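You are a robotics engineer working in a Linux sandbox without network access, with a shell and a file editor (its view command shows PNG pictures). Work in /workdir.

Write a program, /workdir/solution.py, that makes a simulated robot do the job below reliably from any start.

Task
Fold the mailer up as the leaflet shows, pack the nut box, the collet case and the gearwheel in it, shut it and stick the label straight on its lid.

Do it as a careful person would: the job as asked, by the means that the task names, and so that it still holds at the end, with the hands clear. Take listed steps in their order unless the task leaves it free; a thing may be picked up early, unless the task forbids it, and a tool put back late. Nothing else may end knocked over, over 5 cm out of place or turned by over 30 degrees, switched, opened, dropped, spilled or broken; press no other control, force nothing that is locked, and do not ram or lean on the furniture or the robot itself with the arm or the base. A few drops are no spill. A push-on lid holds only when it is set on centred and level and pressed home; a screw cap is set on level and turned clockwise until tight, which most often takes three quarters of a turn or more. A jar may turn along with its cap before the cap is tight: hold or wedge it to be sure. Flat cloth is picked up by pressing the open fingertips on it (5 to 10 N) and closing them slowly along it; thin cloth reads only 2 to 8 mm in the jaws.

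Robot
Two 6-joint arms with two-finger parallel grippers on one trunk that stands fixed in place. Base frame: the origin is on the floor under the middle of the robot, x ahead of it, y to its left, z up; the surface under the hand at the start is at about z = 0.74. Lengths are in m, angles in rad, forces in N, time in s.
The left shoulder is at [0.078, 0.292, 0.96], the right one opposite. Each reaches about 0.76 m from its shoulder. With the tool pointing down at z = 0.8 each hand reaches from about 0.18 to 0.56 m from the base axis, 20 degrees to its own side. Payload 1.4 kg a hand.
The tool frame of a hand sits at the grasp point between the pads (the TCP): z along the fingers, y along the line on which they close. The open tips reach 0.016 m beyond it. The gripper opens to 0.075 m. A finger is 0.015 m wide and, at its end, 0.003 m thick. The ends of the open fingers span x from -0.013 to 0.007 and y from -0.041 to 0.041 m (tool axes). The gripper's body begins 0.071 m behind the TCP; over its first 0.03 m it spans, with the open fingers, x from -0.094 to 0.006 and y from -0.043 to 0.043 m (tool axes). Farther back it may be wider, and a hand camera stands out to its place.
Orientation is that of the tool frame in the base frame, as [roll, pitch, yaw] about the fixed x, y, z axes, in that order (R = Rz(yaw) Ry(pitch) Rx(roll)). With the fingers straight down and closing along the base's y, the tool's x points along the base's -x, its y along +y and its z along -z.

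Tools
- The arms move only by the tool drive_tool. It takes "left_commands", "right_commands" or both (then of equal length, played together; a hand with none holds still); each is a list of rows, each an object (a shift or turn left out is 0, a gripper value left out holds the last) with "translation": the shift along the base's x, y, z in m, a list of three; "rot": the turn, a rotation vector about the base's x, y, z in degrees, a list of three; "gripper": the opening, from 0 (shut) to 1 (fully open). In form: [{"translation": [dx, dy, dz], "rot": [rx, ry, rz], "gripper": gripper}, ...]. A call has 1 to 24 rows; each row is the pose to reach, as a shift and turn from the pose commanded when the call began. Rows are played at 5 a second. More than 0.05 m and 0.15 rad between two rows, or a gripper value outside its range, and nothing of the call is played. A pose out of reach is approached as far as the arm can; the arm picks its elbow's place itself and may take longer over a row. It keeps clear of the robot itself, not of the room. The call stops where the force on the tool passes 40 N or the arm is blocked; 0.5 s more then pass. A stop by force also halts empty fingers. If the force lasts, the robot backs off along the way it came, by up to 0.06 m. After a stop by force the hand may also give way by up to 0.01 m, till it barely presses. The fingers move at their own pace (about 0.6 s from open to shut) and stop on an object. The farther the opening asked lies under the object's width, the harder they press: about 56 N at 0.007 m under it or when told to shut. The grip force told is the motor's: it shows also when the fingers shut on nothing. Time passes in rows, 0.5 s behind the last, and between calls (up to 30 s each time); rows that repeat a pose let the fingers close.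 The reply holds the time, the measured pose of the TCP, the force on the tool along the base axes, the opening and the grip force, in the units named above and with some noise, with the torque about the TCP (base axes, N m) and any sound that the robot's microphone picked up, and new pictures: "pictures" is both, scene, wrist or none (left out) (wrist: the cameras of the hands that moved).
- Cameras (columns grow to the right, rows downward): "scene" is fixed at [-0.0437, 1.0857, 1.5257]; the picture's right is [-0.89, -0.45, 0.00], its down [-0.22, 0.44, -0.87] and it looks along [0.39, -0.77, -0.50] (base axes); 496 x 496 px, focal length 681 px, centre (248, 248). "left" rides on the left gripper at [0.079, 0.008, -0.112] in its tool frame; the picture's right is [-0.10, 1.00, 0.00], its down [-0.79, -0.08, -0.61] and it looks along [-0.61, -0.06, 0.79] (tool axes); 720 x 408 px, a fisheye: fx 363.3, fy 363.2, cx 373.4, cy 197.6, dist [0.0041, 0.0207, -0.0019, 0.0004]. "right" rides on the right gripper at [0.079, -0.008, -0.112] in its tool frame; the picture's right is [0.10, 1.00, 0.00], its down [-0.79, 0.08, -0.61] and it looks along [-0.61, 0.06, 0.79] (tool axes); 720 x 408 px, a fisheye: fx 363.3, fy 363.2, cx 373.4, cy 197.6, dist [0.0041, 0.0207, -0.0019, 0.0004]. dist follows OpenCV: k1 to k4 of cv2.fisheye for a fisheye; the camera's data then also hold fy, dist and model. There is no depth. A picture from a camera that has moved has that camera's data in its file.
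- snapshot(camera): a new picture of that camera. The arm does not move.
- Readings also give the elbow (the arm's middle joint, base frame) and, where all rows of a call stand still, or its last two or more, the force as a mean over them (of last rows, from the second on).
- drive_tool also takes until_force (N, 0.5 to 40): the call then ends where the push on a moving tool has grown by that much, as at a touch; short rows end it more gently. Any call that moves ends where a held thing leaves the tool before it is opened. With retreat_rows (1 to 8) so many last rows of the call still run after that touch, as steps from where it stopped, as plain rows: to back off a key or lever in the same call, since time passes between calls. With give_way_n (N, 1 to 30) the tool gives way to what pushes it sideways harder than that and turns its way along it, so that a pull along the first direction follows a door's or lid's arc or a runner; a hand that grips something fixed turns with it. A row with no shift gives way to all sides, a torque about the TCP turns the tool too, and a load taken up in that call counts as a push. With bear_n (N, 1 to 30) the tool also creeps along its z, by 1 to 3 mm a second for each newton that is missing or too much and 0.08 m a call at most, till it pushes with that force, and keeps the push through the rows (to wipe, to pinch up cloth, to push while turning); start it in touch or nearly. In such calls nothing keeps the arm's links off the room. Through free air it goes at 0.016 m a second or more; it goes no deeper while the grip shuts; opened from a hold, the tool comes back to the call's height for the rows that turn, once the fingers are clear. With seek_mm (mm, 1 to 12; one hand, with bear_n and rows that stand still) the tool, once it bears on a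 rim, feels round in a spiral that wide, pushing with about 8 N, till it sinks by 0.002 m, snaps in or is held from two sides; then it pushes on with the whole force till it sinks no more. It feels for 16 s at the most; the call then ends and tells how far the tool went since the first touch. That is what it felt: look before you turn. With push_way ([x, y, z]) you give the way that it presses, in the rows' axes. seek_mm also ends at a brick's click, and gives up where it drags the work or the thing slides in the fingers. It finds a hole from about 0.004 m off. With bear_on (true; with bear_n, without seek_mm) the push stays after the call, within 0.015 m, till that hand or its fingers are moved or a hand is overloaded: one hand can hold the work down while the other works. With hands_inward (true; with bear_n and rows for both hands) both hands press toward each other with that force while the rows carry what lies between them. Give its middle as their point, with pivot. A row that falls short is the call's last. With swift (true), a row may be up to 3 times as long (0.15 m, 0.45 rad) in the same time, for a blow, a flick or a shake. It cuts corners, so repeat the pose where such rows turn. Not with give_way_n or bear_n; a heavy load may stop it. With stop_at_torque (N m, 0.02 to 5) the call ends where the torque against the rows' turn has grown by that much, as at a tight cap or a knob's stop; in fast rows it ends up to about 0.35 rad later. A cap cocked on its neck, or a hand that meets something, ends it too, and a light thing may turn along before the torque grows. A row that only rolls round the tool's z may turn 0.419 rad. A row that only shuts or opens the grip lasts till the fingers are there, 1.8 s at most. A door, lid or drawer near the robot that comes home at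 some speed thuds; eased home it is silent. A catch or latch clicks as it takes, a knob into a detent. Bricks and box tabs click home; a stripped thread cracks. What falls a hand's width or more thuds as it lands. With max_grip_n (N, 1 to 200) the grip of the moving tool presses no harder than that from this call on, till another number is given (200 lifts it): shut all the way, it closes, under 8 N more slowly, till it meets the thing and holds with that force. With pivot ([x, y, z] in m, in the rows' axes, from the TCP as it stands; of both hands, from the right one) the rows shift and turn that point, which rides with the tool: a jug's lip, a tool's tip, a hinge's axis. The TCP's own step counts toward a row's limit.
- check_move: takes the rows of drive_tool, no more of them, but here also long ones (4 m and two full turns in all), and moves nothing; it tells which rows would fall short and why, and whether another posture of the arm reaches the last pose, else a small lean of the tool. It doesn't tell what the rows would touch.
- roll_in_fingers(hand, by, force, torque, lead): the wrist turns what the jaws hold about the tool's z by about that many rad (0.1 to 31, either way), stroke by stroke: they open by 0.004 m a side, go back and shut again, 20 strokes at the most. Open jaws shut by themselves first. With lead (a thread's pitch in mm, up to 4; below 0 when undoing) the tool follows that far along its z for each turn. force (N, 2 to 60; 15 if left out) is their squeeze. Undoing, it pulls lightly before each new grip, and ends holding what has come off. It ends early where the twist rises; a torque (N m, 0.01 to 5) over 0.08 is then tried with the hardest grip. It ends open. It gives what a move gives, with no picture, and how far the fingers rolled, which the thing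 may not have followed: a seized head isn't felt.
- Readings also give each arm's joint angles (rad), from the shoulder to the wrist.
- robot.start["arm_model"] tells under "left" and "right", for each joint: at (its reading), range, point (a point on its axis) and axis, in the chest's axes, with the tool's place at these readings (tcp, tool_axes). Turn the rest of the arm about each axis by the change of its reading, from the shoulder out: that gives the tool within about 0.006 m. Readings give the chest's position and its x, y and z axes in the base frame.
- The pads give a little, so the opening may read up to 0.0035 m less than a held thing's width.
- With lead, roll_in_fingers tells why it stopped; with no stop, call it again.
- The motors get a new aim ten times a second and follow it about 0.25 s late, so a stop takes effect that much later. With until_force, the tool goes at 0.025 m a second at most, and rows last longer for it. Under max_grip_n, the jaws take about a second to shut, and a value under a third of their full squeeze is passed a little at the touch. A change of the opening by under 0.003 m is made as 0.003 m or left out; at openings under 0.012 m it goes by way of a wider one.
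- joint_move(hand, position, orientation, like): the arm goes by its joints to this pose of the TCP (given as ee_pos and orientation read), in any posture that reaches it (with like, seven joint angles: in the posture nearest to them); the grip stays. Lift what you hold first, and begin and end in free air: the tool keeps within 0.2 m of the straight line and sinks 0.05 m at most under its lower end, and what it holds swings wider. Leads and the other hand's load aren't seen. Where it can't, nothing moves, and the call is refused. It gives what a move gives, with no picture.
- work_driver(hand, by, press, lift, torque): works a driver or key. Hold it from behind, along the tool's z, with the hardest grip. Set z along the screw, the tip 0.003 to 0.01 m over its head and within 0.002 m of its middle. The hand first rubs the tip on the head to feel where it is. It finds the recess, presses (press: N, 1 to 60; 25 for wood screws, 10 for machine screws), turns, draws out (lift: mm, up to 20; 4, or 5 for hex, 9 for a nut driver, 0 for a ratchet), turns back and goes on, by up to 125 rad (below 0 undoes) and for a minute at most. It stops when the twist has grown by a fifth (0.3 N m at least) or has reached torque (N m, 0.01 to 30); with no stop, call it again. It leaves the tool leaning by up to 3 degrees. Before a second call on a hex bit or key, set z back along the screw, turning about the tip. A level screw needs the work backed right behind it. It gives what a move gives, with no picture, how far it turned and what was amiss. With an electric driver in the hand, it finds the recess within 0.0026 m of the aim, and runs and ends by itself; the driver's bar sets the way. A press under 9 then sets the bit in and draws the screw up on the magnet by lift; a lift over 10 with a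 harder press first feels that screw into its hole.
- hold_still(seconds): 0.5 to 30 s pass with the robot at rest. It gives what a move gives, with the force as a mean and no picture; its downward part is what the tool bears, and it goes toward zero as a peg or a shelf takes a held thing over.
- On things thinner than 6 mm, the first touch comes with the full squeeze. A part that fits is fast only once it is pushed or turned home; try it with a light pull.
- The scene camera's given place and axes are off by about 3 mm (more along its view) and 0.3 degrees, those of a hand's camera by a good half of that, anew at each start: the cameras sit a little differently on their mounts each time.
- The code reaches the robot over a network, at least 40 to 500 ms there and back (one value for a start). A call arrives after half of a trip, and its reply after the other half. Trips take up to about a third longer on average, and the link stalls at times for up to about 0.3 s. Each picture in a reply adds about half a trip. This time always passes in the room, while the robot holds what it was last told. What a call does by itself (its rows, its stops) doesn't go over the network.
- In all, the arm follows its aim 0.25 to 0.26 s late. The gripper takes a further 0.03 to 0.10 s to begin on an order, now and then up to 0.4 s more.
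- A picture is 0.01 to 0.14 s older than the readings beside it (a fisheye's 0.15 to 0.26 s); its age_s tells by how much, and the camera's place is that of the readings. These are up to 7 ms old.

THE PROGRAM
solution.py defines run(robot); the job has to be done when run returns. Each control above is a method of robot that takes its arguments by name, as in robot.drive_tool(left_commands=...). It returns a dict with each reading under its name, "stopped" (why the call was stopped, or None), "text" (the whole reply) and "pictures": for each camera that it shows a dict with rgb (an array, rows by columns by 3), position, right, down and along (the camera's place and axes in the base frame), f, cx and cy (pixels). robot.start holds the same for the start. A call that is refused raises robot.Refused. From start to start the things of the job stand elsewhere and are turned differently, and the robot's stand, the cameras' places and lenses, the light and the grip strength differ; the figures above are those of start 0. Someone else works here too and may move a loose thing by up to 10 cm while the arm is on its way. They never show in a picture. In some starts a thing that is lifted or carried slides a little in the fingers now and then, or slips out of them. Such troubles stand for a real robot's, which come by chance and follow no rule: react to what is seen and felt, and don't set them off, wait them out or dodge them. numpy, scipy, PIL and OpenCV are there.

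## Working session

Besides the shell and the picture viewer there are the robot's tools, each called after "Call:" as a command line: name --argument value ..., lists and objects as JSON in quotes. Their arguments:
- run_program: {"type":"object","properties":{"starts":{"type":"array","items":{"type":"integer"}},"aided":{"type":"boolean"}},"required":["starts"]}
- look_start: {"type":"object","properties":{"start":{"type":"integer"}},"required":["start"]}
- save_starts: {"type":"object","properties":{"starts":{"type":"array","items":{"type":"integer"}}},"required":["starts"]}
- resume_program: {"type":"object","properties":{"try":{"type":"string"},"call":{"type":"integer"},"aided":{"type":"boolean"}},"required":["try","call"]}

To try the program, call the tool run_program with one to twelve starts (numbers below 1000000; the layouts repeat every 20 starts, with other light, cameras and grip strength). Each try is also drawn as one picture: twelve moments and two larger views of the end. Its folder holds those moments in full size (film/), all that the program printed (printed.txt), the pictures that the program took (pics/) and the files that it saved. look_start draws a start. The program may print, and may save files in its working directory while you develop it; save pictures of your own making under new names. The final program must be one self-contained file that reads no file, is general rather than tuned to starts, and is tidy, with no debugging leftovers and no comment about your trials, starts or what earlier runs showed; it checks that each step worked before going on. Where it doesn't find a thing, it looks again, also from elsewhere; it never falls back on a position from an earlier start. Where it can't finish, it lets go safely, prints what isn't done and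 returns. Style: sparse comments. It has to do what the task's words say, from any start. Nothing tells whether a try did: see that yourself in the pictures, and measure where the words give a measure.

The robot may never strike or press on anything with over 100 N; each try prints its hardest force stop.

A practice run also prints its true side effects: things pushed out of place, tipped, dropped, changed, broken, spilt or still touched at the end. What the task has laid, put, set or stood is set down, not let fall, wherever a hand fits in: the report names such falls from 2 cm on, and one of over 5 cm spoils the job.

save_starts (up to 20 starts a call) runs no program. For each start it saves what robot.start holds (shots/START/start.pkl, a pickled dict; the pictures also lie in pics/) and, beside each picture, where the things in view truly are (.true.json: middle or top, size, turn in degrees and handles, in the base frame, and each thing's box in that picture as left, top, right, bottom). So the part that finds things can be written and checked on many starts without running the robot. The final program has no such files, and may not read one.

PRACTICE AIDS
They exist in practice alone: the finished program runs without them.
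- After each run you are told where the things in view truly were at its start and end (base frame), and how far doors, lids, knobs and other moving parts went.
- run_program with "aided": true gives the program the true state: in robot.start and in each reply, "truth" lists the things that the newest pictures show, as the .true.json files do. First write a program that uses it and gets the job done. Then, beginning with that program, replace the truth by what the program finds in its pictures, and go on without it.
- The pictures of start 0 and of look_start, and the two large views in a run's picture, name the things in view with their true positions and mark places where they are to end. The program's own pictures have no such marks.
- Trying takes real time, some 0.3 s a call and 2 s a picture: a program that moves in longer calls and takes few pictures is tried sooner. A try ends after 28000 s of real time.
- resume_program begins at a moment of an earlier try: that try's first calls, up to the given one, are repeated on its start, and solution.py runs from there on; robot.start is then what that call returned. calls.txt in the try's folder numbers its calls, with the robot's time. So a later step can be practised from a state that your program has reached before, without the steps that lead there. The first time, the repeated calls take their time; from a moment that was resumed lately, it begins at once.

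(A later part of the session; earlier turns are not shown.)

```bash
cd /workdir/dev; cat ops.py ops2.py ops3.py
```

```text
OTHER={'left':'right','right':'left'}; SIDE={'left':1,'right':-1}
NAMES={'front wall':'front','back wall':'back','lid':'lid','tuck flap':'flap'}
for _w,_n in(('left','L'),('right','R')):
    NAMES.update({f'{_w} front ear':'front ear'+_n,f'{_w} back ear':'back ear'+_n,f'{_w} outer wall':'outer'+_n,f'{_w} wall top':'top'+_n,f'{_w} inner wall':'inner'+_n,f'{_w} lid wing':'wing'+_n})
def sin(a): return math.sin(math.radians(a))
def cos(a): return math.cos(math.radians(a))
class Job:
    quiet=()
    def __init__(s,b,F,folds=None): s.b=b; s.F=F; s.folds=dict(folds or {})
    def A(s,x,y,z,*a,**k): return s.F@aim(np.array([x,y,z])/1e3,*a,**k)
    def V(s,*v): return s.F[:3,:3]@v
    def P(s,h,p,R,t):
        s.b.at[h]=np.array(t)/1e3; return s.F@pose((np.array(p,float)-R@t)/1e3,R)
    def go(s,h,G=None,g=None,f=None,**kw):
        a={h:G,'g'+h[0]:None if g is None else (np.array(g)/75).clip(0,1)}
        if np.ndim(a['g'+h[0]])==0 and g is not None: a['g'+h[0]]=float(a['g'+h[0]])
        if f is not None: a['f'+h[0]]=np.array(f,float)@s.F[:3,:3].T
        return s.b.go(**a,**kw)
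    def lag(s,h): b=s.b; return 1e3*s.F[:3,:3].T@(apply(b.goal[h],b.at[h])-apply(b.true(h),b.at[h]))
    def op(s,h): return s.b.last[h+'_opening']*1e3
    def grip(s,h): return s.b.last[h+'_gripper_force']
    def wait(s,t): s.b.last=dict(s.b.last,**s.b.r.hold_still(seconds=t)); s.b.n+=1; s.b.heard+=[l for l in s.b.last['text'].split('\n') if l.startswith('heard')]
    def look(s,cam,move=True):
        s.b.snap(cam); seen={}; m=''
        for t in s.b.last['truth']:
            if t['name']=='mailer':
                m=f"M {t['centre']} {t['yaw']+90:.0f} {t['tilt']}"
                if move: s.F=pose([t['centre'][0],t['centre'][1],0.74],rz(t['yaw']+90))
            elif t['name'][7:] in NAMES and 'now' in t: seen[NAMES[t['name'][7:]]]=t['now']
        s.folds.update(seen)
        return m+' '+' '.join(f"{k.replace('front ear','fe').replace('back ear','be')} {v:.0f}" for k,v in sorted(seen.items()) if abs(v)>1.5 and (k not in s.quiet or abs(v-89)>9))
    def see(s,tag,h,cam=None,move=False):
        b=s.b; p=1e3*apply(inv(s.F),apply(b.true(h),b.at[h])); g=1e3*apply(inv(s.F),apply(b.goal[h],b.at[h])); f=s.F[:3,:3].T@b.push(h)
        n=lambda v,k:','.join(f'{x:.{k}f}' for x in v)
        print(f'{tag} n{b.n} p {n(p,0)} lag {n(g-p,0)} F {n(f,1)} op {s.op(h):.1f} g {s.grip(h)}','' if cam is False else '| '+s.look(cam or h,move))
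    def save(s,name): checkpoint(s.b,name,F=s.F,folds=s.folds,at=s.b.at)
    def press(s,h,x,y,az,pitch,force=22,spin=0):
        s.b.at[h]=TIP; s.held=np.array([x,y]); G=lambda z,d=0:pose(-d*s.A(x,y,z,az,pitch,0,spin)[:3,2])@s.A(x,y,z,az,pitch,0,spin)
        s.go(h,[G(50,0.06),G(10)],0,hold=1,max_grip_n=30)
        T,Jm=s.b.ch[h].jac(s.b.q(h)); force=min(force,4.0/np.abs(Jm[2,3:]+np.cross(Jm[3:,3:].T,T[:3,:3]@TIP)[:,2]).max())
        for k in range(3):
            s.go(h,G(3),f=(0,0,-4),hold=2); s.go(h,G(3),f=(0,0,-force),hold=5,ramp=5)
            s.see(f'hold {s.b.last[h+"_wrist_force"]}',h,False)
            if not s.b.last['stopped']: break
            force*=0.8
    def release(s,h):
        b=s.b; s.go(h,f=(0,0,0),G=b.goal[h],hold=2); s.go(h,pose([0,0,0.047]-0.06*b.goal[h][:3,2])@b.goal[h])
    def arc(s,h,W,T,A,f,tol=0.002,tries=4,most=8,gain=150):
        b=s.b
        for k in range(tries):
            s.go(h,[W(a) for a in A],f=[f*T(a) for a in A],hold=2); A=A[-1:]
            lag=(apply(b.goal[h],b.at[h])-apply(b.true(h),b.at[h]))@s.V(*T(A[0]))
            f=min(f+max(lag,-0.005)*gain,most); print(f'   arc lag {lag*1e3:.1f} f {f:.1f}')
            if lag<tol: break
        return f
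    def pad(s,h,hinge,az,sg,op,pitch):
        Z=rz(az); u=lambda a:Z@[cos(a),0,sin(a)]
        def P(a,r,lean,dz=0,dy=0):
            R=Z@ry(-lean)@rz(sg*90)@ry(-pitch)@DOWN
            return s.P(h,np.r_[hinge,dz]+r*u(a)+Z@[0,dy,0],R,np.array([4 if pitch>0 else -3,np.sign((Z.T@R[:,1])[0])*op/2,16]))
        def aimed(f,a,r):
            d=Z.T@(np.r_[s.held-hinge,0]-r*u(a)); return f+Z[:,1]*(Z[:,0]@f)*d[1]/d[0]
        return u,P,aimed
    def carry(s,h,hinge,az,sg,length,top,lean=lambda a:-8,pitch=0,side=0,op=40,push=7,wait=8,stops=()):
        u,P,aimed=s.pad(h,hinge,az,sg,op,pitch); l0=lean(0)
        force=lambda a:aimed(-push*u(a)+(0.5+a/60)*u(a+90),a,length)
        s.go(h,P(0,length+8,l0,50,side),op,f=(0,0,0),hold=2,max_grip_n=40); s.go(h,P(0,length+8,l0,5,side),hold=1)
        s.go(h,P(0,length+7,l0,0,side),f=(0,0,-4),hold=2)
        s.go(h,[P(0,length+3,l0),P(0,length,l0)],f=aimed(-push*u(0),0,length)+[0,0,-4],hold=3,step=0.005); s.see('contact',h,False)
        s.go(h,P(1,length,l0),f=aimed(-push*u(0),0,length),hold=1); A=[2,3.5,5,6.5,8]+list(range(11,top+1,3)); i=0
        for e in list(stops)+[top]:
            B=[a for a in A[i:] if a<=e]; i+=len(B)
            s.go(h,[P(a,length,lean(a)) for a in B],f=[force(a) for a in B],hold=1); s.see(f' {B[-1]}',h); a=B[-1]
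            if s.grip(h)<0.4 and a<60: print('SLIPPED'); break
        s.wait(wait)
        s.go(h,P(a,length,lean(a)),f=(0,0,0),hold=1)
        s.go(h,[P(x,length+4+2*k,lean(x)) for k,x in enumerate(np.linspace(a,a*0.6,5))])
        s.go(h,pose(-0.05*s.b.goal[h][:3,2])@s.b.goal[h],hold=1); s.see('rest',h,move=True)
    def seat(s,h,hinge,az,sg,length,a0,top,pitch=0,op=40,lean=-8):
        u,P,aimed=s.pad(h,hinge,az,sg,op,pitch)
        W=lambda a:P(a,length,lean,1.5-13) if a<85 else P(a,length-14,lean,1.5)
        s.go(h,[P(a0-10,length+10,lean,50),P(a0-10,length+10,lean,-min(12,(length+10)*sin(a0-10)-3))],op,hold=1,max_grip_n=40)
        s.go(h,W(a0),f=aimed(-(3*cos(a0)+2)*u(0),a0,length),hold=1)
        A=np.arange(a0+5,min(top,80)+1,5.)
        s.go(h,[W(a) for a in A],f=[aimed(-(3*cos(a)+2.5)*u(0),a,length) for a in A],hold=1); s.see('seat',h)
        return W,lambda a:u(a+90)
def resume(robot):
    b=Bot(robot); restore(b,CP); b.at=CP.get('at',b.at); return b,Job(b,CP['F'],CP.get('folds'))
def flick(s,h,hinge,az,sg,length,top,pitch=0,side=0,op=20,push=8,wait=4,lean=-5):
    u,P,aimed=s.pad(h,hinge,az,sg,op,pitch)
    force=lambda a:aimed(-push*u(a)+(2+a/60)*u(a+90),a,length)
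    s.go(h,P(0,length+8,lean,50,side),op,f=(0,0,0),hold=2,max_grip_n=40); s.go(h,P(0,length+8,lean,5,side),hold=1)
    s.go(h,P(0,length+7,lean,0,side),f=(0,0,-5),hold=2)
    s.go(h,[P(0,length+3,lean),P(0,length,lean)],f=aimed(-push*u(0),0,length)+[0,0,-5],hold=3,step=0.005); s.see('contact',h,False)
    A=[0,3,7]+list(range(12,top+1,6))
    s.go(h,[P(a,length,lean) for a in A],f=[force(a) for a in A],hold=1); s.see('top',h); a=A[-1]
    s.wait(wait); s.see('held',h,False)
    s.go(h,P(a,length,lean),f=(0,0,0),hold=1)
    s.go(h,[P(x,length+4+k,lean,0,side*k/4) for k,x in enumerate(np.linspace(a,a*0.4,5))],hold=1); s.see('rest',h,move=True)
def hook(s,h,hinge,az,sg,length,a0,top,op=30):
    u,P,aimed=s.pad(h,hinge,az,sg,op,0); lean=lambda a:max(-8,a-52)
    def W(a,r=length,d=10,dy=0): G=P(a,r,lean(a),0,dy); return pose(d/1e3*G[:3,2])@G
    s.go(h,W(a0,length+7,min(10,length*sin(a0)-1),-8),op,hold=2)
    force=lambda a:aimed(-(2*cos(a)+2.5)*u(lean(a)),a,length)
    s.go(h,W(a0,d=min(10,length*sin(a0))),f=force(a0),hold=2); s.see('seat',h)
    for A in(np.arange(a0+5,50,5.),np.arange(50,top+1,5.)):
        s.go(h,[W(a) for a in A],f=[force(a) for a in A],hold=1); s.see(f' {A[-1]:.0f}',h)
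    s.wait(8)
    s.go(h,[W(a,length+2) for a in np.linspace(top,top*0.55,4)],f=[(0,0,0)],hold=1); s.go(h,W(top*0.45,length+5,5,-3),hold=1); s.see('rest',h)
    s.go(h,W(top*0.45,length+5,-15,-3)); s.go(h,pose(s.V(-0.05,-0.04,0.04))@s.b.goal[h],hold=1); s.see('off',h,move=True)
class Edge:
    """Poses that put a point of the outer pad on the free edge of a panel."""
    def __init__(s,j,h,hinge,az,length,pitch,op=40):
        s.j=j; s.h=h; s.hinge=np.array(hinge,float); s.Z=rz(az); s.length=length; s.pitch=pitch; s.op=op
        s.sg=-1 if az%360 in(90,180) else 1; s.off=np.zeros(3)
    def u(s,a): return s.Z@[cos(a),0,sin(a)]
    def at(s,a,lean,depth=0,out=0,up=0,op=None):
        R=s.Z@ry(lean)@rz(s.sg*90)@ry(-s.pitch)@DOWN; op=s.op if op is None else op
        t=np.array([(4 if s.pitch>0 else -3)-depth/3,np.sign((s.Z.T@R[:,1])[0])*op/2,16-depth])
        return s.j.P(s.h,np.r_[s.hinge,up]+s.length*s.u(a)+out*s.u(0)+s.off,R,t)
    def zero(s,*axes):
        d=-s.j.lag(s.h)
        for v in axes: s.off=s.off+v*np.clip(v@d,-7,7)
        print('   off',np.round(s.off,1))
    def force(s,a,push,lift=0):
        f=-push*s.u(a)+lift*s.u(a+90)
        if s.j.held is None: return f
        d=s.Z.T@(np.r_[s.j.held-s.hinge,0]-s.length*s.u(a)); return f+s.Z[:,1]*(s.Z[:,0]@f)*d[1]/d[0]
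    def pry(s,top=45,lean=12,push=7):
        j,h=s.j,s.h; down=np.array([0,0,-6])
        j.go(h,s.at(0,lean,0,8,50),s.op,f=(0,0,0),hold=2,max_grip_n=40); j.go(h,s.at(0,lean,0,8,5),hold=1)
        j.go(h,s.at(0,lean,0,7),f=down,hold=2)
        j.go(h,[s.at(0,lean,0,3),s.at(0,lean)],f=s.force(0,push)+down,hold=3,step=0.005); j.see('contact',h,False)
        A=[0,1,3,6]+list(range(10,top+1,5))
        j.go(h,[s.at(a,lean) for a in A],f=[s.force(a,push,1+a/40) for a in A],hold=1); ok=j.grip(h)>0.6; j.see('top',h)
        if ok: j.wait(2)
        j.go(h,s.at(top,lean),f=(0,0,0),hold=1)
        j.go(h,[s.at(a,lean,0,2+3*k) for k,a in enumerate(np.linspace(top,top*0.5,5))],hold=1); j.see('rest',h,move=True)
        return ok
    def seat(s,a0,top,lean=12,push=3):
        j,h=s.j,s.h; s.depth=d=float(np.clip(s.length*sin(a0)-3,2,22))
        j.go(h,[s.at(a0,lean,d,14,d+5),s.at(a0,lean,d,14,1)],s.op,f=(0,0,0),hold=1,max_grip_n=40)
        j.go(h,s.at(a0,lean,d,0,1),f=s.force(0,push+2*cos(a0)),hold=2)
        A=np.linspace(a0,top,int((top-a0)/5)+2)[1:]
        j.go(h,[s.at(a,lean,d,0,1) for a in A],f=[s.force(a/2,push*cos(a)+2.5,1) for a in A],hold=1); j.see('seat',h)
    def grab(s,a0,lean=12,force=25):
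        j,h=s.j,s.h; a=90-lean; s.seat(a0,a,lean)
        O=np.linspace(s.op,6,6)
        j.go(h,[s.at(a,lean,s.depth,0,1,o) for o in O],O,f=(0,0,0),hold=1)
        j.go(h,g=0,hold=5,max_grip_n=force); j.see('grab',h)
        return j.op(h)>1.2
Job.held=None
def hinge_turn(j,h,key,a0,A):
    G=j.b.goal[h]; T=lambda a:frames(j.F,dict(j.folds,**{key:a}))[key]; L=inv(T(a0))@G
    return [T(a)@L for a in A]
class Grip:
    """A pinch on the faces of a panel: fingertips at xy, pointing along az (both on the flat blank)."""
    def __init__(s,j,h,key,xy,az,flip=None):
        s.j=j; s.h=h; s.key=key; d=np.array([cos(az),sin(az),0]); best=[]
        for f in([flip] if flip else(1,-1)):
            y=np.array([0,0,f*1.]); R=np.c_[np.cross(y,d),y,d]; s.L=pose(np.r_[xy,1.5]/1e3-R@TIP,R)
            q,e=j.b.ch[h].ik(s.at(),j.b.q(h)); best.append((e*100+abs(q[5])*0.1,f,s.L))
        s.L=min(best)[2]
    def at(s,back=0,**folds): return frames(s.j.F,dict(s.j.folds,**folds))[s.key]@s.L@pose([0,0,-back/1e3])
    def take(s,op=40,force=30,back=45):
        j,h=s.j,s.h; j.b.at[h]=TIP
        j.go(h,s.at(back),op,f=(0,0,0),hold=1,max_grip_n=force); j.go(h,s.at(),hold=2); j.go(h,g=0,hold=5); j.see('take',h)
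        return j.op(h)>1.2
    def fold(s,key,A,**kw): return s.j.go(s.h,[s.at(**{key:a}) for a in A],**kw)
def drop(j,h,op=40,back=60):
    j.go(h,j.b.goal[h],f=(0,0,0)); j.go(h,g=op,hold=3); j.go(h,j.b.goal[h]@pose([0,0,-back/1e3]))
def front_wall(j):
    b=j.b; h='right'
    j.press('left',25,70,-90,38)
    Edge(j,h,(-51.5,-25),180,65,8).pry()
    e=Edge(j,h,(-51.5,-48),180,65,26,op=60); e.seat(max(j.folds.get('front',0),7),78,lean=8)
    e.length=50; W=lambda a:e.at(a,8); T=lambda a:e.u(a+90)
    f=j.arc(h,W,T,[90,110,120,132,140,147],4,0.001,5,12,700); j.see(f'f {f:.1f}',h); j.wait(8)
    j.go(h,[W(a) for a in(110,85,68)],f=(0,0,0),hold=2,ramp=1)
    j.go(h,e.at(68,8,0,0,70),hold=1); j.see('rest',h,move=True)
    j.release('left')
def wing_lift(j):
    b=j.b; h='right'
    j.go(h,j.A(100,-160,130,0,15),30)
    j.press('left',150,10,-70,32)
    e=Edge(j,h,(178,-72.5),-90,55.5,14); e.pry(35)
    a0=max(j.folds.get('wingR',0),6); d=55.5*sin(a0)+1.5
    j.go(h,e.at(a0,12,d,10),40,f=(0,0,-3),hold=1,max_grip_n=7)
    j.go(h,e.at(a0,12,d),f=e.force(0,5)+[0,0,-2],hold=2)
    K=[(a,np.interp(a,[20,55],[12,35]),np.interp(a,[a0,30,55],[d,d,20])) for a in np.linspace(a0,55,9)[1:]]
    j.go(h,[e.at(a,l,d) for a,l,d in K],f=[e.force(a/2,np.interp(a,[10,40],[5,2]),0.7) for a,_,_ in K],hold=1); j.see('seat',h)
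    O=np.linspace(40,6,4); j.go(h,[e.at(55,35,20,0,1,o) for o in O],O,f=[(0,0,0)],hold=1); j.go(h,g=0,hold=4); j.see('grab',h); assert j.op(h)>1
    j.release('left'); j.press('left',-3,45,-90,35,18)
    def W(a,w,d):
        z=np.array([-sin(d),cos(d),0]); y=np.array([0,0,1.]); R=np.c_[np.cross(y,z),y,z]; b.at[h]=np.array([-0.003,0,0.008])
        return frames(j.F,{'back':a,'wingR':w})['wingR']@pose(np.array([0.177,-0.116,0.0015])-R@b.at[h],R)
    T=lambda a:np.array([-sin(a),0,cos(a)])
    L=lambda a:W(a,np.interp(a,[0,55,88],[55,42,8]),np.interp(a,[0,88],[-14,44]))
    for A in([2,5,8,12,16,20,25,30],np.arange(35,66,5.),np.arange(68,89,4.)):
        j.go(h,[L(a) for a in A],f=[(1+a/100)*T(a) for a in A],hold=1); j.see(f' {A[-1]}',h)
    j.go(h,W(88,-3,44),hold=2,max_grip_n=20); j.see(' flat',h); j.wait(5)
    j.go(h,[W(80,-3,44),W(72,0,44),W(66,3,42)],f=[(0,0,0)],hold=1)
    j.go(h,g=60,hold=2); j.go(h,pose(-0.05*b.goal[h][:3,2])@b.goal[h],hold=1); j.see('rest',h,move=True)
    j.release('left')
def hook(j):
    b=j.b; h='right'; a=j.folds['back']; y=5
    j.press('left',0,188,-90,38,20)
    def P(r,t,yaw,p,d=0): return j.P(h,(51.5+r*cos(t),y,1.5+r*sin(t)),rz(yaw)@ry(-p)@DOWN,np.array([4,0,16.-d]))
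    T=lambda a:np.array([-sin(a),0,cos(a)])
    j.go(h,[P(245,a+20,20,30),P(245,a+5,20,30)],0,max_grip_n=20); j.go(h,P(240,a,20,np.interp(a,[40,75],[34,22]),28),hold=1)
    A=np.linspace(a,100,9); W=[P(222-(t-a)/20,t,20-(t-a)/4,np.interp(t,[40,75,100],[32,20,4]),28) for t in A]
    j.go(h,W,f=[0.9*T(t)-np.interp(t,[50,80],[1,0])*np.array([cos(t),0,sin(t)]) for t in A],step=0.03,hold=1); j.see(' up',h,'scene')
    Ws=[(192,110),(150,108),(105,112),(97,125),(75,122),(57,120)]
    j.go(h,[P(r,t,0,0) for r,t in Ws],f=1.8*T(120),ramp=3,step=0.012,hold=1)
    f=j.arc(h,lambda t:P(55,t,0,0),T,[125,130,136,142],4,0.001,5,12,700); j.see(f' f {f:.1f}',h,'scene')
    j.wait(8)
    j.go(h,[P(58,115,0,0),P(65,95,0,0),P(90,80,0,0),P(130,70,0,5),P(190,66,0,15),P(250,68,10,25)],f=[(0,0,0)],step=0.02,hold=1); j.see('rest',h,'scene')
def tilt(yaw,az,p,sg=-1):
    yaw,az=-sg*yaw,-sg*az
    return rotv(np.radians(p)*np.array([sin(az),-cos(az),0]))@rz(yaw)@DOWN
_z=np.arange(16,-45,-2.); _x=np.interp(-_z,[-16,0,20,44],[-9,-22,-42,-75]); _t=np.interp(-_z,[-16,0,20,44],[3,6,10,17])
SHUT=np.array([(x0+(4-x0)*u,s*t,z) for z,x0,t in zip(_z,_x,_t) for u in np.linspace(0,1,7) for s in(1,-1)])/1e3
def touch(j,h,key,xy,R,gap=0,inside=False,**folds):
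    """The shut fingers, turned by R, resting against the panel's outer (or inner) face with their tip over xy."""
    T=frames(np.eye(4),dict(j.folds,**folds))[key]; poly=PANELS[key][3][:,:2].astype(np.float32); s=-1 if inside else 1
    G=pose(apply(T,[xy[0]/1e3,xy[1]/1e3,0.003*inside])-R@TIP,R); P=apply(inv(T)@G,SHUT)
    k=max((i for i,p in enumerate(P) if cv2.pointPolygonTest(poly,(float(p[0]),float(p[1])),False)>0),key=lambda i:s*P[i,2])
    G[:3,3]-=T[:3,2]*(P[k,2]-0.003*inside+s*gap/1e3); j.b.at[h]=TIP
    return j.F@G,s*T[:3,2]
def ear(j,h,end,top=143):
    sg=SIDE[h]; key=end+' ear'+'RL'[sg>0]; ex=1 if end=='back' else -1; a0=j.folds[end]
    if end=='front': R=lambda w:tilt(np.interp(w,[0,60],[115,92]),87,45,sg)
    else: R=lambda w:tilt(*[np.interp(w,[-8,20,50,90,120,143],v) for v in([45,28,2,-35,-42,-60],[90,80,70,55,56,50],[38,50,52,52,53,48])],sg)
    W=lambda w,gap=0:touch(j,h,key,(ex*(51.5+np.interp(w,[45,130],[13,17 if ex<0 else 25])),sg*119),R(w),gap,**{key:w,end:np.interp(w,[0,35],[a0,90])})
    w0=j.folds.get(key,0); G=W(w0,10)[0]; j.go(h,[pose(-0.05*G[:3,2]+[0,0,0.02])@G,G],0,f=(0,0,0),hold=1,max_grip_n=20); j.see('by',h)
    for A in([w0,10,20,30],[45,60],[75,90],[105,120,130,top]):
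        j.go(h,[W(w)[0] for w in A],f=[W(w)[1]*(0.7+w/150) for w in A],step=0.01,hold=1); j.see(f' {A[-1]}',h,'scene')
    j.wait(7); j.see('held',h)
    j.go(h,[W(w)[0] for w in(120,100,80,68)]+[W(64,4)[0]],f=[(0,0,0)],step=0.02)
    G=j.b.goal[h]; j.go(h,pose(-0.05*G[:3,2]+j.V(0,0,0.03))@G,hold=1); j.see('rest',h,move=True)
def inner_up(j,h):
    sg=SIDE[h]; n='RL'[sg>0]
    e=Edge(j,h,(-33,sg*151.7),sg*90,66.4,10)
    if j.folds.get('inner'+n,0)<12: e.pry()
    e.seat(max(j.folds.get('inner'+n,0)+j.folds.get('top'+n,0),8),90,lean=5); j.wait(4)
    j.go(h,[e.at(a,5,e.depth,2) for a in(75,60,48)]+[e.at(45,5,0,8,30)],f=(0,0,0),ramp=1); j.see('inner',h,move=True)
def side_folds(n,o,t):
    top=float(np.interp(t,[0,50,120,150,180],[0,4,25,50,90])); return {'outer'+n:o,'top'+n:top,'inner'+n:t-top}
def outer_up(j,h):
    sg=SIDE[h]; n='RL'[sg>0]; key='inner'+n; t0=j.folds[key]+j.folds.get('top'+n,0)
    def W(o,t,d,back=0):
        T=frames(j.F,side_folds(n,o,t))[key]; z=np.array([sin(d),-sg*cos(d),0]); y=np.array([0,0,-sg*1.]); R=np.c_[np.cross(y,z),y,z]
        return T@pose(np.array([-0.012,sg*0.196,0.0015])-R@TIP,R)@pose([0,0,-back/1e3])
    j.b.at[h]=TIP; j.go(h,W(0,t0,12,40),30,f=(0,0,0),hold=1,max_grip_n=12); j.go(h,W(0,t0,12),hold=1); j.go(h,g=0,hold=5); j.see('take',h,False)
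    K=[(0,t0+10),(5,70),(15,72),(30,65),(45,55),(60,43),(75,30),(88,20)]
    j.go(h,[W(o,t,np.interp(o,[0,45],[12,28])) for o,t in K],f=[(0,-sg*1.0*sin(o),1.0*cos(o)) for o,t in K],step=0.015,hold=1); j.see('up',h); j.wait(5)
    j.go(h,[W(75,28,28),W(60,35,28),W(52,38,28)],f=[(0,0,0)],step=0.02); j.go(h,g=30,hold=3); j.go(h,W(52,38,28,40),hold=1); j.see('rest',h)
def roll_over(j,h):
    sg=SIDE[h]; n='RL'[sg>0]; key='inner'+n; t0=j.folds[key]+j.folds.get('top'+n,0); o0=j.folds['outer'+n]
    R=lambda roll,p=33:rx(-sg*roll)@ry(-p)@DOWN
    W=lambda o,t,roll,gap=0:touch(j,h,key,(-5,sg*195),R(roll),gap,**side_folds(n,o,t))
    G=W(o0,t0,25,8)[0]; j.go(h,[pose([0,sg*0.01,0.04])@G,G],0,f=(0,0,0),hold=1,max_grip_n=30)
    K=[(o0+3,t0+10,25),(o0+8,65,20),(o0+12,85,15),(o0+12,105,10),(o0+12,168-o0-2,5)]
    j.go(h,[W(*k)[0] for k in K],f=[W(*k)[1]*0.7 for k in K],step=0.015,hold=1); j.see('over',h); o,t=K[-1][:2]
    j.save('h')
    def S(o,t,roll=None,op=None):
        T=frames(np.eye(4),side_folds(n,o,t)); A=apply(T[key],[0.008,sg*0.197,0])*1e3; B=apply(T['outer'+n],[0.008,sg*0.131,0])*1e3; B[2]=min(B[2],A[2])
        if roll is None: roll=math.degrees(math.atan2(A[2]-B[2],abs(B[1]-A[1])))
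        if op is None: op=np.linalg.norm(A-B)
        return j.P(h,A+[0,0,3*abs(cos(o+t))],R(roll),np.array([-3,-sg*op/2,16.])),op
    def do(K,tag,**kw):
        G=[S(*k) for k in K]; P=[];O=[]; A,a=j.b.goal[h],j.op(h)
        for B,c in G:
            m=max(steps(A,B,0.006,0.1),int(abs(c-a)/8)+1); P+=[lerp(A,B,i/m) for i in range(1,m+1)]; O+=list(np.linspace(a,c,m+1)[1:]); A,a=B,c
        j.go(h,P,O,hold=2,**kw); j.see(tag,h)
    do([(o,t,5,70),(o,t,37,70)],'open',f=(0,0,-0.7))
    do([(o,t),(75,105),(90,92)],'carry',f=(0,-sg*1.2,-0.5))
    do([(90,110),(90,130)],'down',f=(0,-sg*0.7,-1))
    do([(90,150)],'down',f=(0,0,-0.5))
    j.save('i')
    latch(j,h)
def latch(j,h):
    sg=SIDE[h]; W=lambda x,z,p=38:j.P(h,(x,sg*80.5,z),ry(-p)@DOWN,np.array([4,0,16.]))
    j.go(h,W(12,42,33),26,f=(0,0,0),hold=1,max_grip_n=15); j.see('a',h)
    j.go(h,[W(20,26),W(24,16)],hold=2,step=0.005); j.see('b',h)
    j.go(h,g=0,hold=6); j.see('shut',h); print('     ',j.look('scene',False))
    j.go(h,g=14,hold=4); j.go(h,W(24,6),f=(0,0,-10),hold=4); j.see('press',h)
    j.go(h,g=0,hold=6); j.see('shut',h); print('     ',j.look('scene',False))
    j.go(h,g=30,hold=4); j.go(h,W(24,16),f=(0,0,0),hold=2); j.see('free',h)
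def upright(j,h,end):
    sg=SIDE[h]; ex=1 if end=='back' else -1; R=tilt(45,90,50,sg) if ex>0 else tilt(100,87,40,sg)
    W=lambda a,gap=0,y=70:touch(j,h,end,(ex*(51.5+32),sg*y),R,gap,**{end:a}); a=j.folds[end]
    G=pose(j.V(0,sg*0.07,0.01))@W(a,12)[0]; j.go(h,[pose([0,0,0.07])@G,G,W(a,12)[0]],0,f=(0,0,0),hold=1); j.see('by',h,False)
    j.go(h,[W(a)[0],W(93)[0]],f=W(90)[1]*1.5,hold=3,step=0.006); j.see('up',h,'scene')
    j.go(h,[W(a,12)[0],G,pose([0,0,0.07])@G],f=[(0,0,0)],hold=1); j.see('rest',h,'scene')
def flatten(j,h):
    sg=SIDE[h]; key='inner'+'RL'[sg>0]; W=lambda a,gap=0:touch(j,h,key,(-20,sg*200),rx(sg*15)@ry(-10)@DOWN,gap,True,**{key:a})
    a=j.folds[key]; G=W(a,10)[0]; j.go(h,[pose([0,0,0.04])@G,G],0,f=(0,0,0),hold=1,max_grip_n=20)
    A=np.linspace(a,0,6); j.go(h,[W(a)[0] for a in A],f=[W(a)[1]*1 for a in A]); j.go(h,W(0)[0],f=(0,0,-4),hold=2); j.wait(4)
    j.go(h,[W(10)[0],W(20,8)[0]],f=[(0,0,0)]); j.go(h,pose([0,0,0.07])@j.b.goal[h],hold=1); j.see('flat',h,move=True)
def sweep(j,h,hinge,az,length,a0,top,pitch,lean,deep=18,push=4,wait=6,back=0.62):
    """Shut fingers get under a panel's free edge and push it round."""
    e=Edge(j,h,hinge,az,length,pitch); d0=min(length*sin(a0)+1.5,deep)
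    def W(a,out=0,up=0):
        l=lean(a); d=float(np.interp(a,[52,76],[d0,deep])); e.length=length
        if a>101-l: e.length=length-d; d=0
        return e.at(a,l,d,out,up,-6-0.38*d)
    F=lambda a:e.force(a/2,np.interp(a,[5,45,70],[push,1.5,0]),0)+e.u(a+90)*(0.7+a/200)+[0,0,np.interp(a,[a0,a0+8,70,90],[0,1.8,1.8,0])]
    down=np.array([0,0,-3.*(d0<deep)])
    j.go(h,[W(a0,14,45),W(a0,12,3)],0,f=(0,0,0),hold=1,max_grip_n=20); j.go(h,W(a0,10),f=down,hold=1)
    j.go(h,[W(a0,4),W(a0)],f=e.force(0,push)+down,hold=2,step=0.005); j.see('contact',h,False)
    A=[a0,a0+2,a0+5]+list(np.arange(a0+10,top-3,6))+[top]
    for B in([a for a in A if a<50],[a for a in A if a>=50]): j.go(h,[W(a) for a in B],f=[F(a) for a in B],hold=1); j.see(f' {B[-1]:.0f}',h)
    j.wait(wait)
    j.go(h,[W(a) for a in np.linspace(top,top*back-8,6)],f=[(0,0,0)]); a=top*back-8
    j.go(h,[W(a,10,3),W(a,20,50)],hold=1); j.see('rest',h,move=True)
def crease(j,h):
    sg=SIDE[h]; n='RL'[sg>0]
    sweep(j,h,(-25,sg*151.7),sg*90,66.4,j.folds['inner'+n],170,21,lambda a:np.interp(a,[90,150],[25,10]))
def outer_push(j,h):
    sg=SIDE[h]; n='RL'[sg>0]
    sweep(j,h,(-28,sg*83.2),sg*90,72.5,3,92,21,lambda a:np.interp(a,[10,45],[25,33]),deep=22,push=6)
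def straddle(j,h):
    sg=SIDE[h]; n='RL'[sg>0]; key='inner'+n; t=j.folds[key]+j.folds.get('top'+n,0); o=j.folds['outer'+n]
    R=lambda roll,p=33:rx(-sg*roll)@ry(-p)@DOWN
    def S(o,t,roll=None,op=None):
        T=frames(np.eye(4),side_folds(n,o,t)); A=apply(T[key],[0.008,sg*0.197,0])*1e3; B=apply(T['outer'+n],[0.008,sg*0.131,0])*1e3; B[2]=min(B[2],A[2])
        if roll is None: roll=math.degrees(math.atan2(A[2]-B[2],abs(B[1]-A[1])))
        if op is None: op=np.linalg.norm(A-B)
        return j.P(h,A+[0,0,3*abs(cos(o+t))],R(roll),np.array([-3,-sg*op/2,16.])),op
    def do(K,tag,**kw):
        G=[S(*k) for k in K]; P=[];O=[]; A,a=j.b.goal[h],j.op(h)
        for B,c in G:
            m=max(steps(A,B,0.006,0.1),int(abs(c-a)/8)+1); P+=[lerp(A,B,i/m) for i in range(1,m+1)]; O+=list(np.linspace(a,c,m+1)[1:]); A,a=B,c
        j.go(h,P,O,hold=2,**kw); j.see(tag,h)
    G=S(o,t,37,72)[0]; j.go(h,[pose([0,0,0.02])@G@pose([0,0,-0.05]),G@pose([0,0,-0.012])],72,f=(0,0,0),hold=1,max_grip_n=20); j.see('by',h)
    do([(o,t,37,72),(o+5,t+2)],'on',f=(0,0,-0.5))
    do([(70,t),(90,t)],'carry',f=(0,-sg*1.2,-0.5))
    do([(90,130)],'down',f=(0,-sg*0.7,-1))
    do([(90,150)],'down',f=(0,0,-0.5))
    j.save('i')
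    latch(j,h)
def follow(j,h,W,T,chunks,f,extra=lambda a:0,most=7,gain=0.15,tag=''):
    """Follow an arc in chunks; the push along it adapts to the lag."""
    b=j.b
    for A in chunks:
        for k in range(3):
            j.go(h,[W(a) for a in A],f=[f*T(a)+extra(a) for a in A],hold=1); A=A[-1:]
            lag=1e3*(apply(b.goal[h],b.at[h])-apply(b.true(h),b.at[h]))@j.V(*T(A[0]))
            f=float(np.clip(f+gain*lag,0.5,most)); j.see(f' {tag}{A[0]:.0f} lag {lag:.1f} f {f:.1f}',h,False)
            if lag<6: break
    return f
def outer_push(j,h):
    sg=SIDE[h]; n='RL'[sg>0]; e=Edge(j,h,(-28,sg*83.2),sg*90,72.5,21); T=lambda a:e.u(a+90)
    def W(a,d,l,out=0,up=0):
        e.length=72.5
        if a>103-l: e.length-=d; d=0
        return e.at(a,l,d,out,up,-6-0.38*d)
    for a0,top in((1,50),(None,92)):
        a0=a0 or j.folds['outer'+n]+1; d=min(72.5*sin(a0)+1.5,24); down=np.array([0,0,-3.*(d<24)]); L=lambda a:18 if top<70 else 25
        l=L(0); out=5 if top<70 else 10; up=np.array([0,0,1.])
        j.go(h,[W(a0,d,l,out+4,45),W(a0,d,l,out,5)],0,f=(0,0,0),hold=1,max_grip_n=20)
        if d<24: j.go(h,W(a0,d,l,out),f=down,hold=1,step=0.001); e.zero(up)
        j.go(h,[W(a0,d,l,out-1),W(a0,d,l,2)],f=e.force(0,5 if top<70 else 3.5)+down*0.6,hold=2,step=0.0015); j.see('contact',h,False)
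        if top<70: e.zero(e.u(0))
        A=[a0,a0+2,a0+5]+list(np.arange(a0+10,top-2,5))+[top]; C=[A[:5]]+[A[i:i+3] for i in range(5,len(A),3)]
        follow(j,h,lambda a:W(a,d,L(a)),T,C,2.2,lambda a:e.force(a,np.interp(a,[a0,45,65],[5,2,0])))
        j.see('top',h); j.wait(2 if top<70 else 6)
        a=top*0.62-14; j.go(h,[W(x,d,L(x)) for x in np.linspace(top,a,6)],f=[(0,0,0)])
        j.go(h,[W(a,d,L(a),10,3),W(a,d,25,20,50)],hold=1); j.folds['outer'+n]=0; j.see('rest',h,move=True)
```

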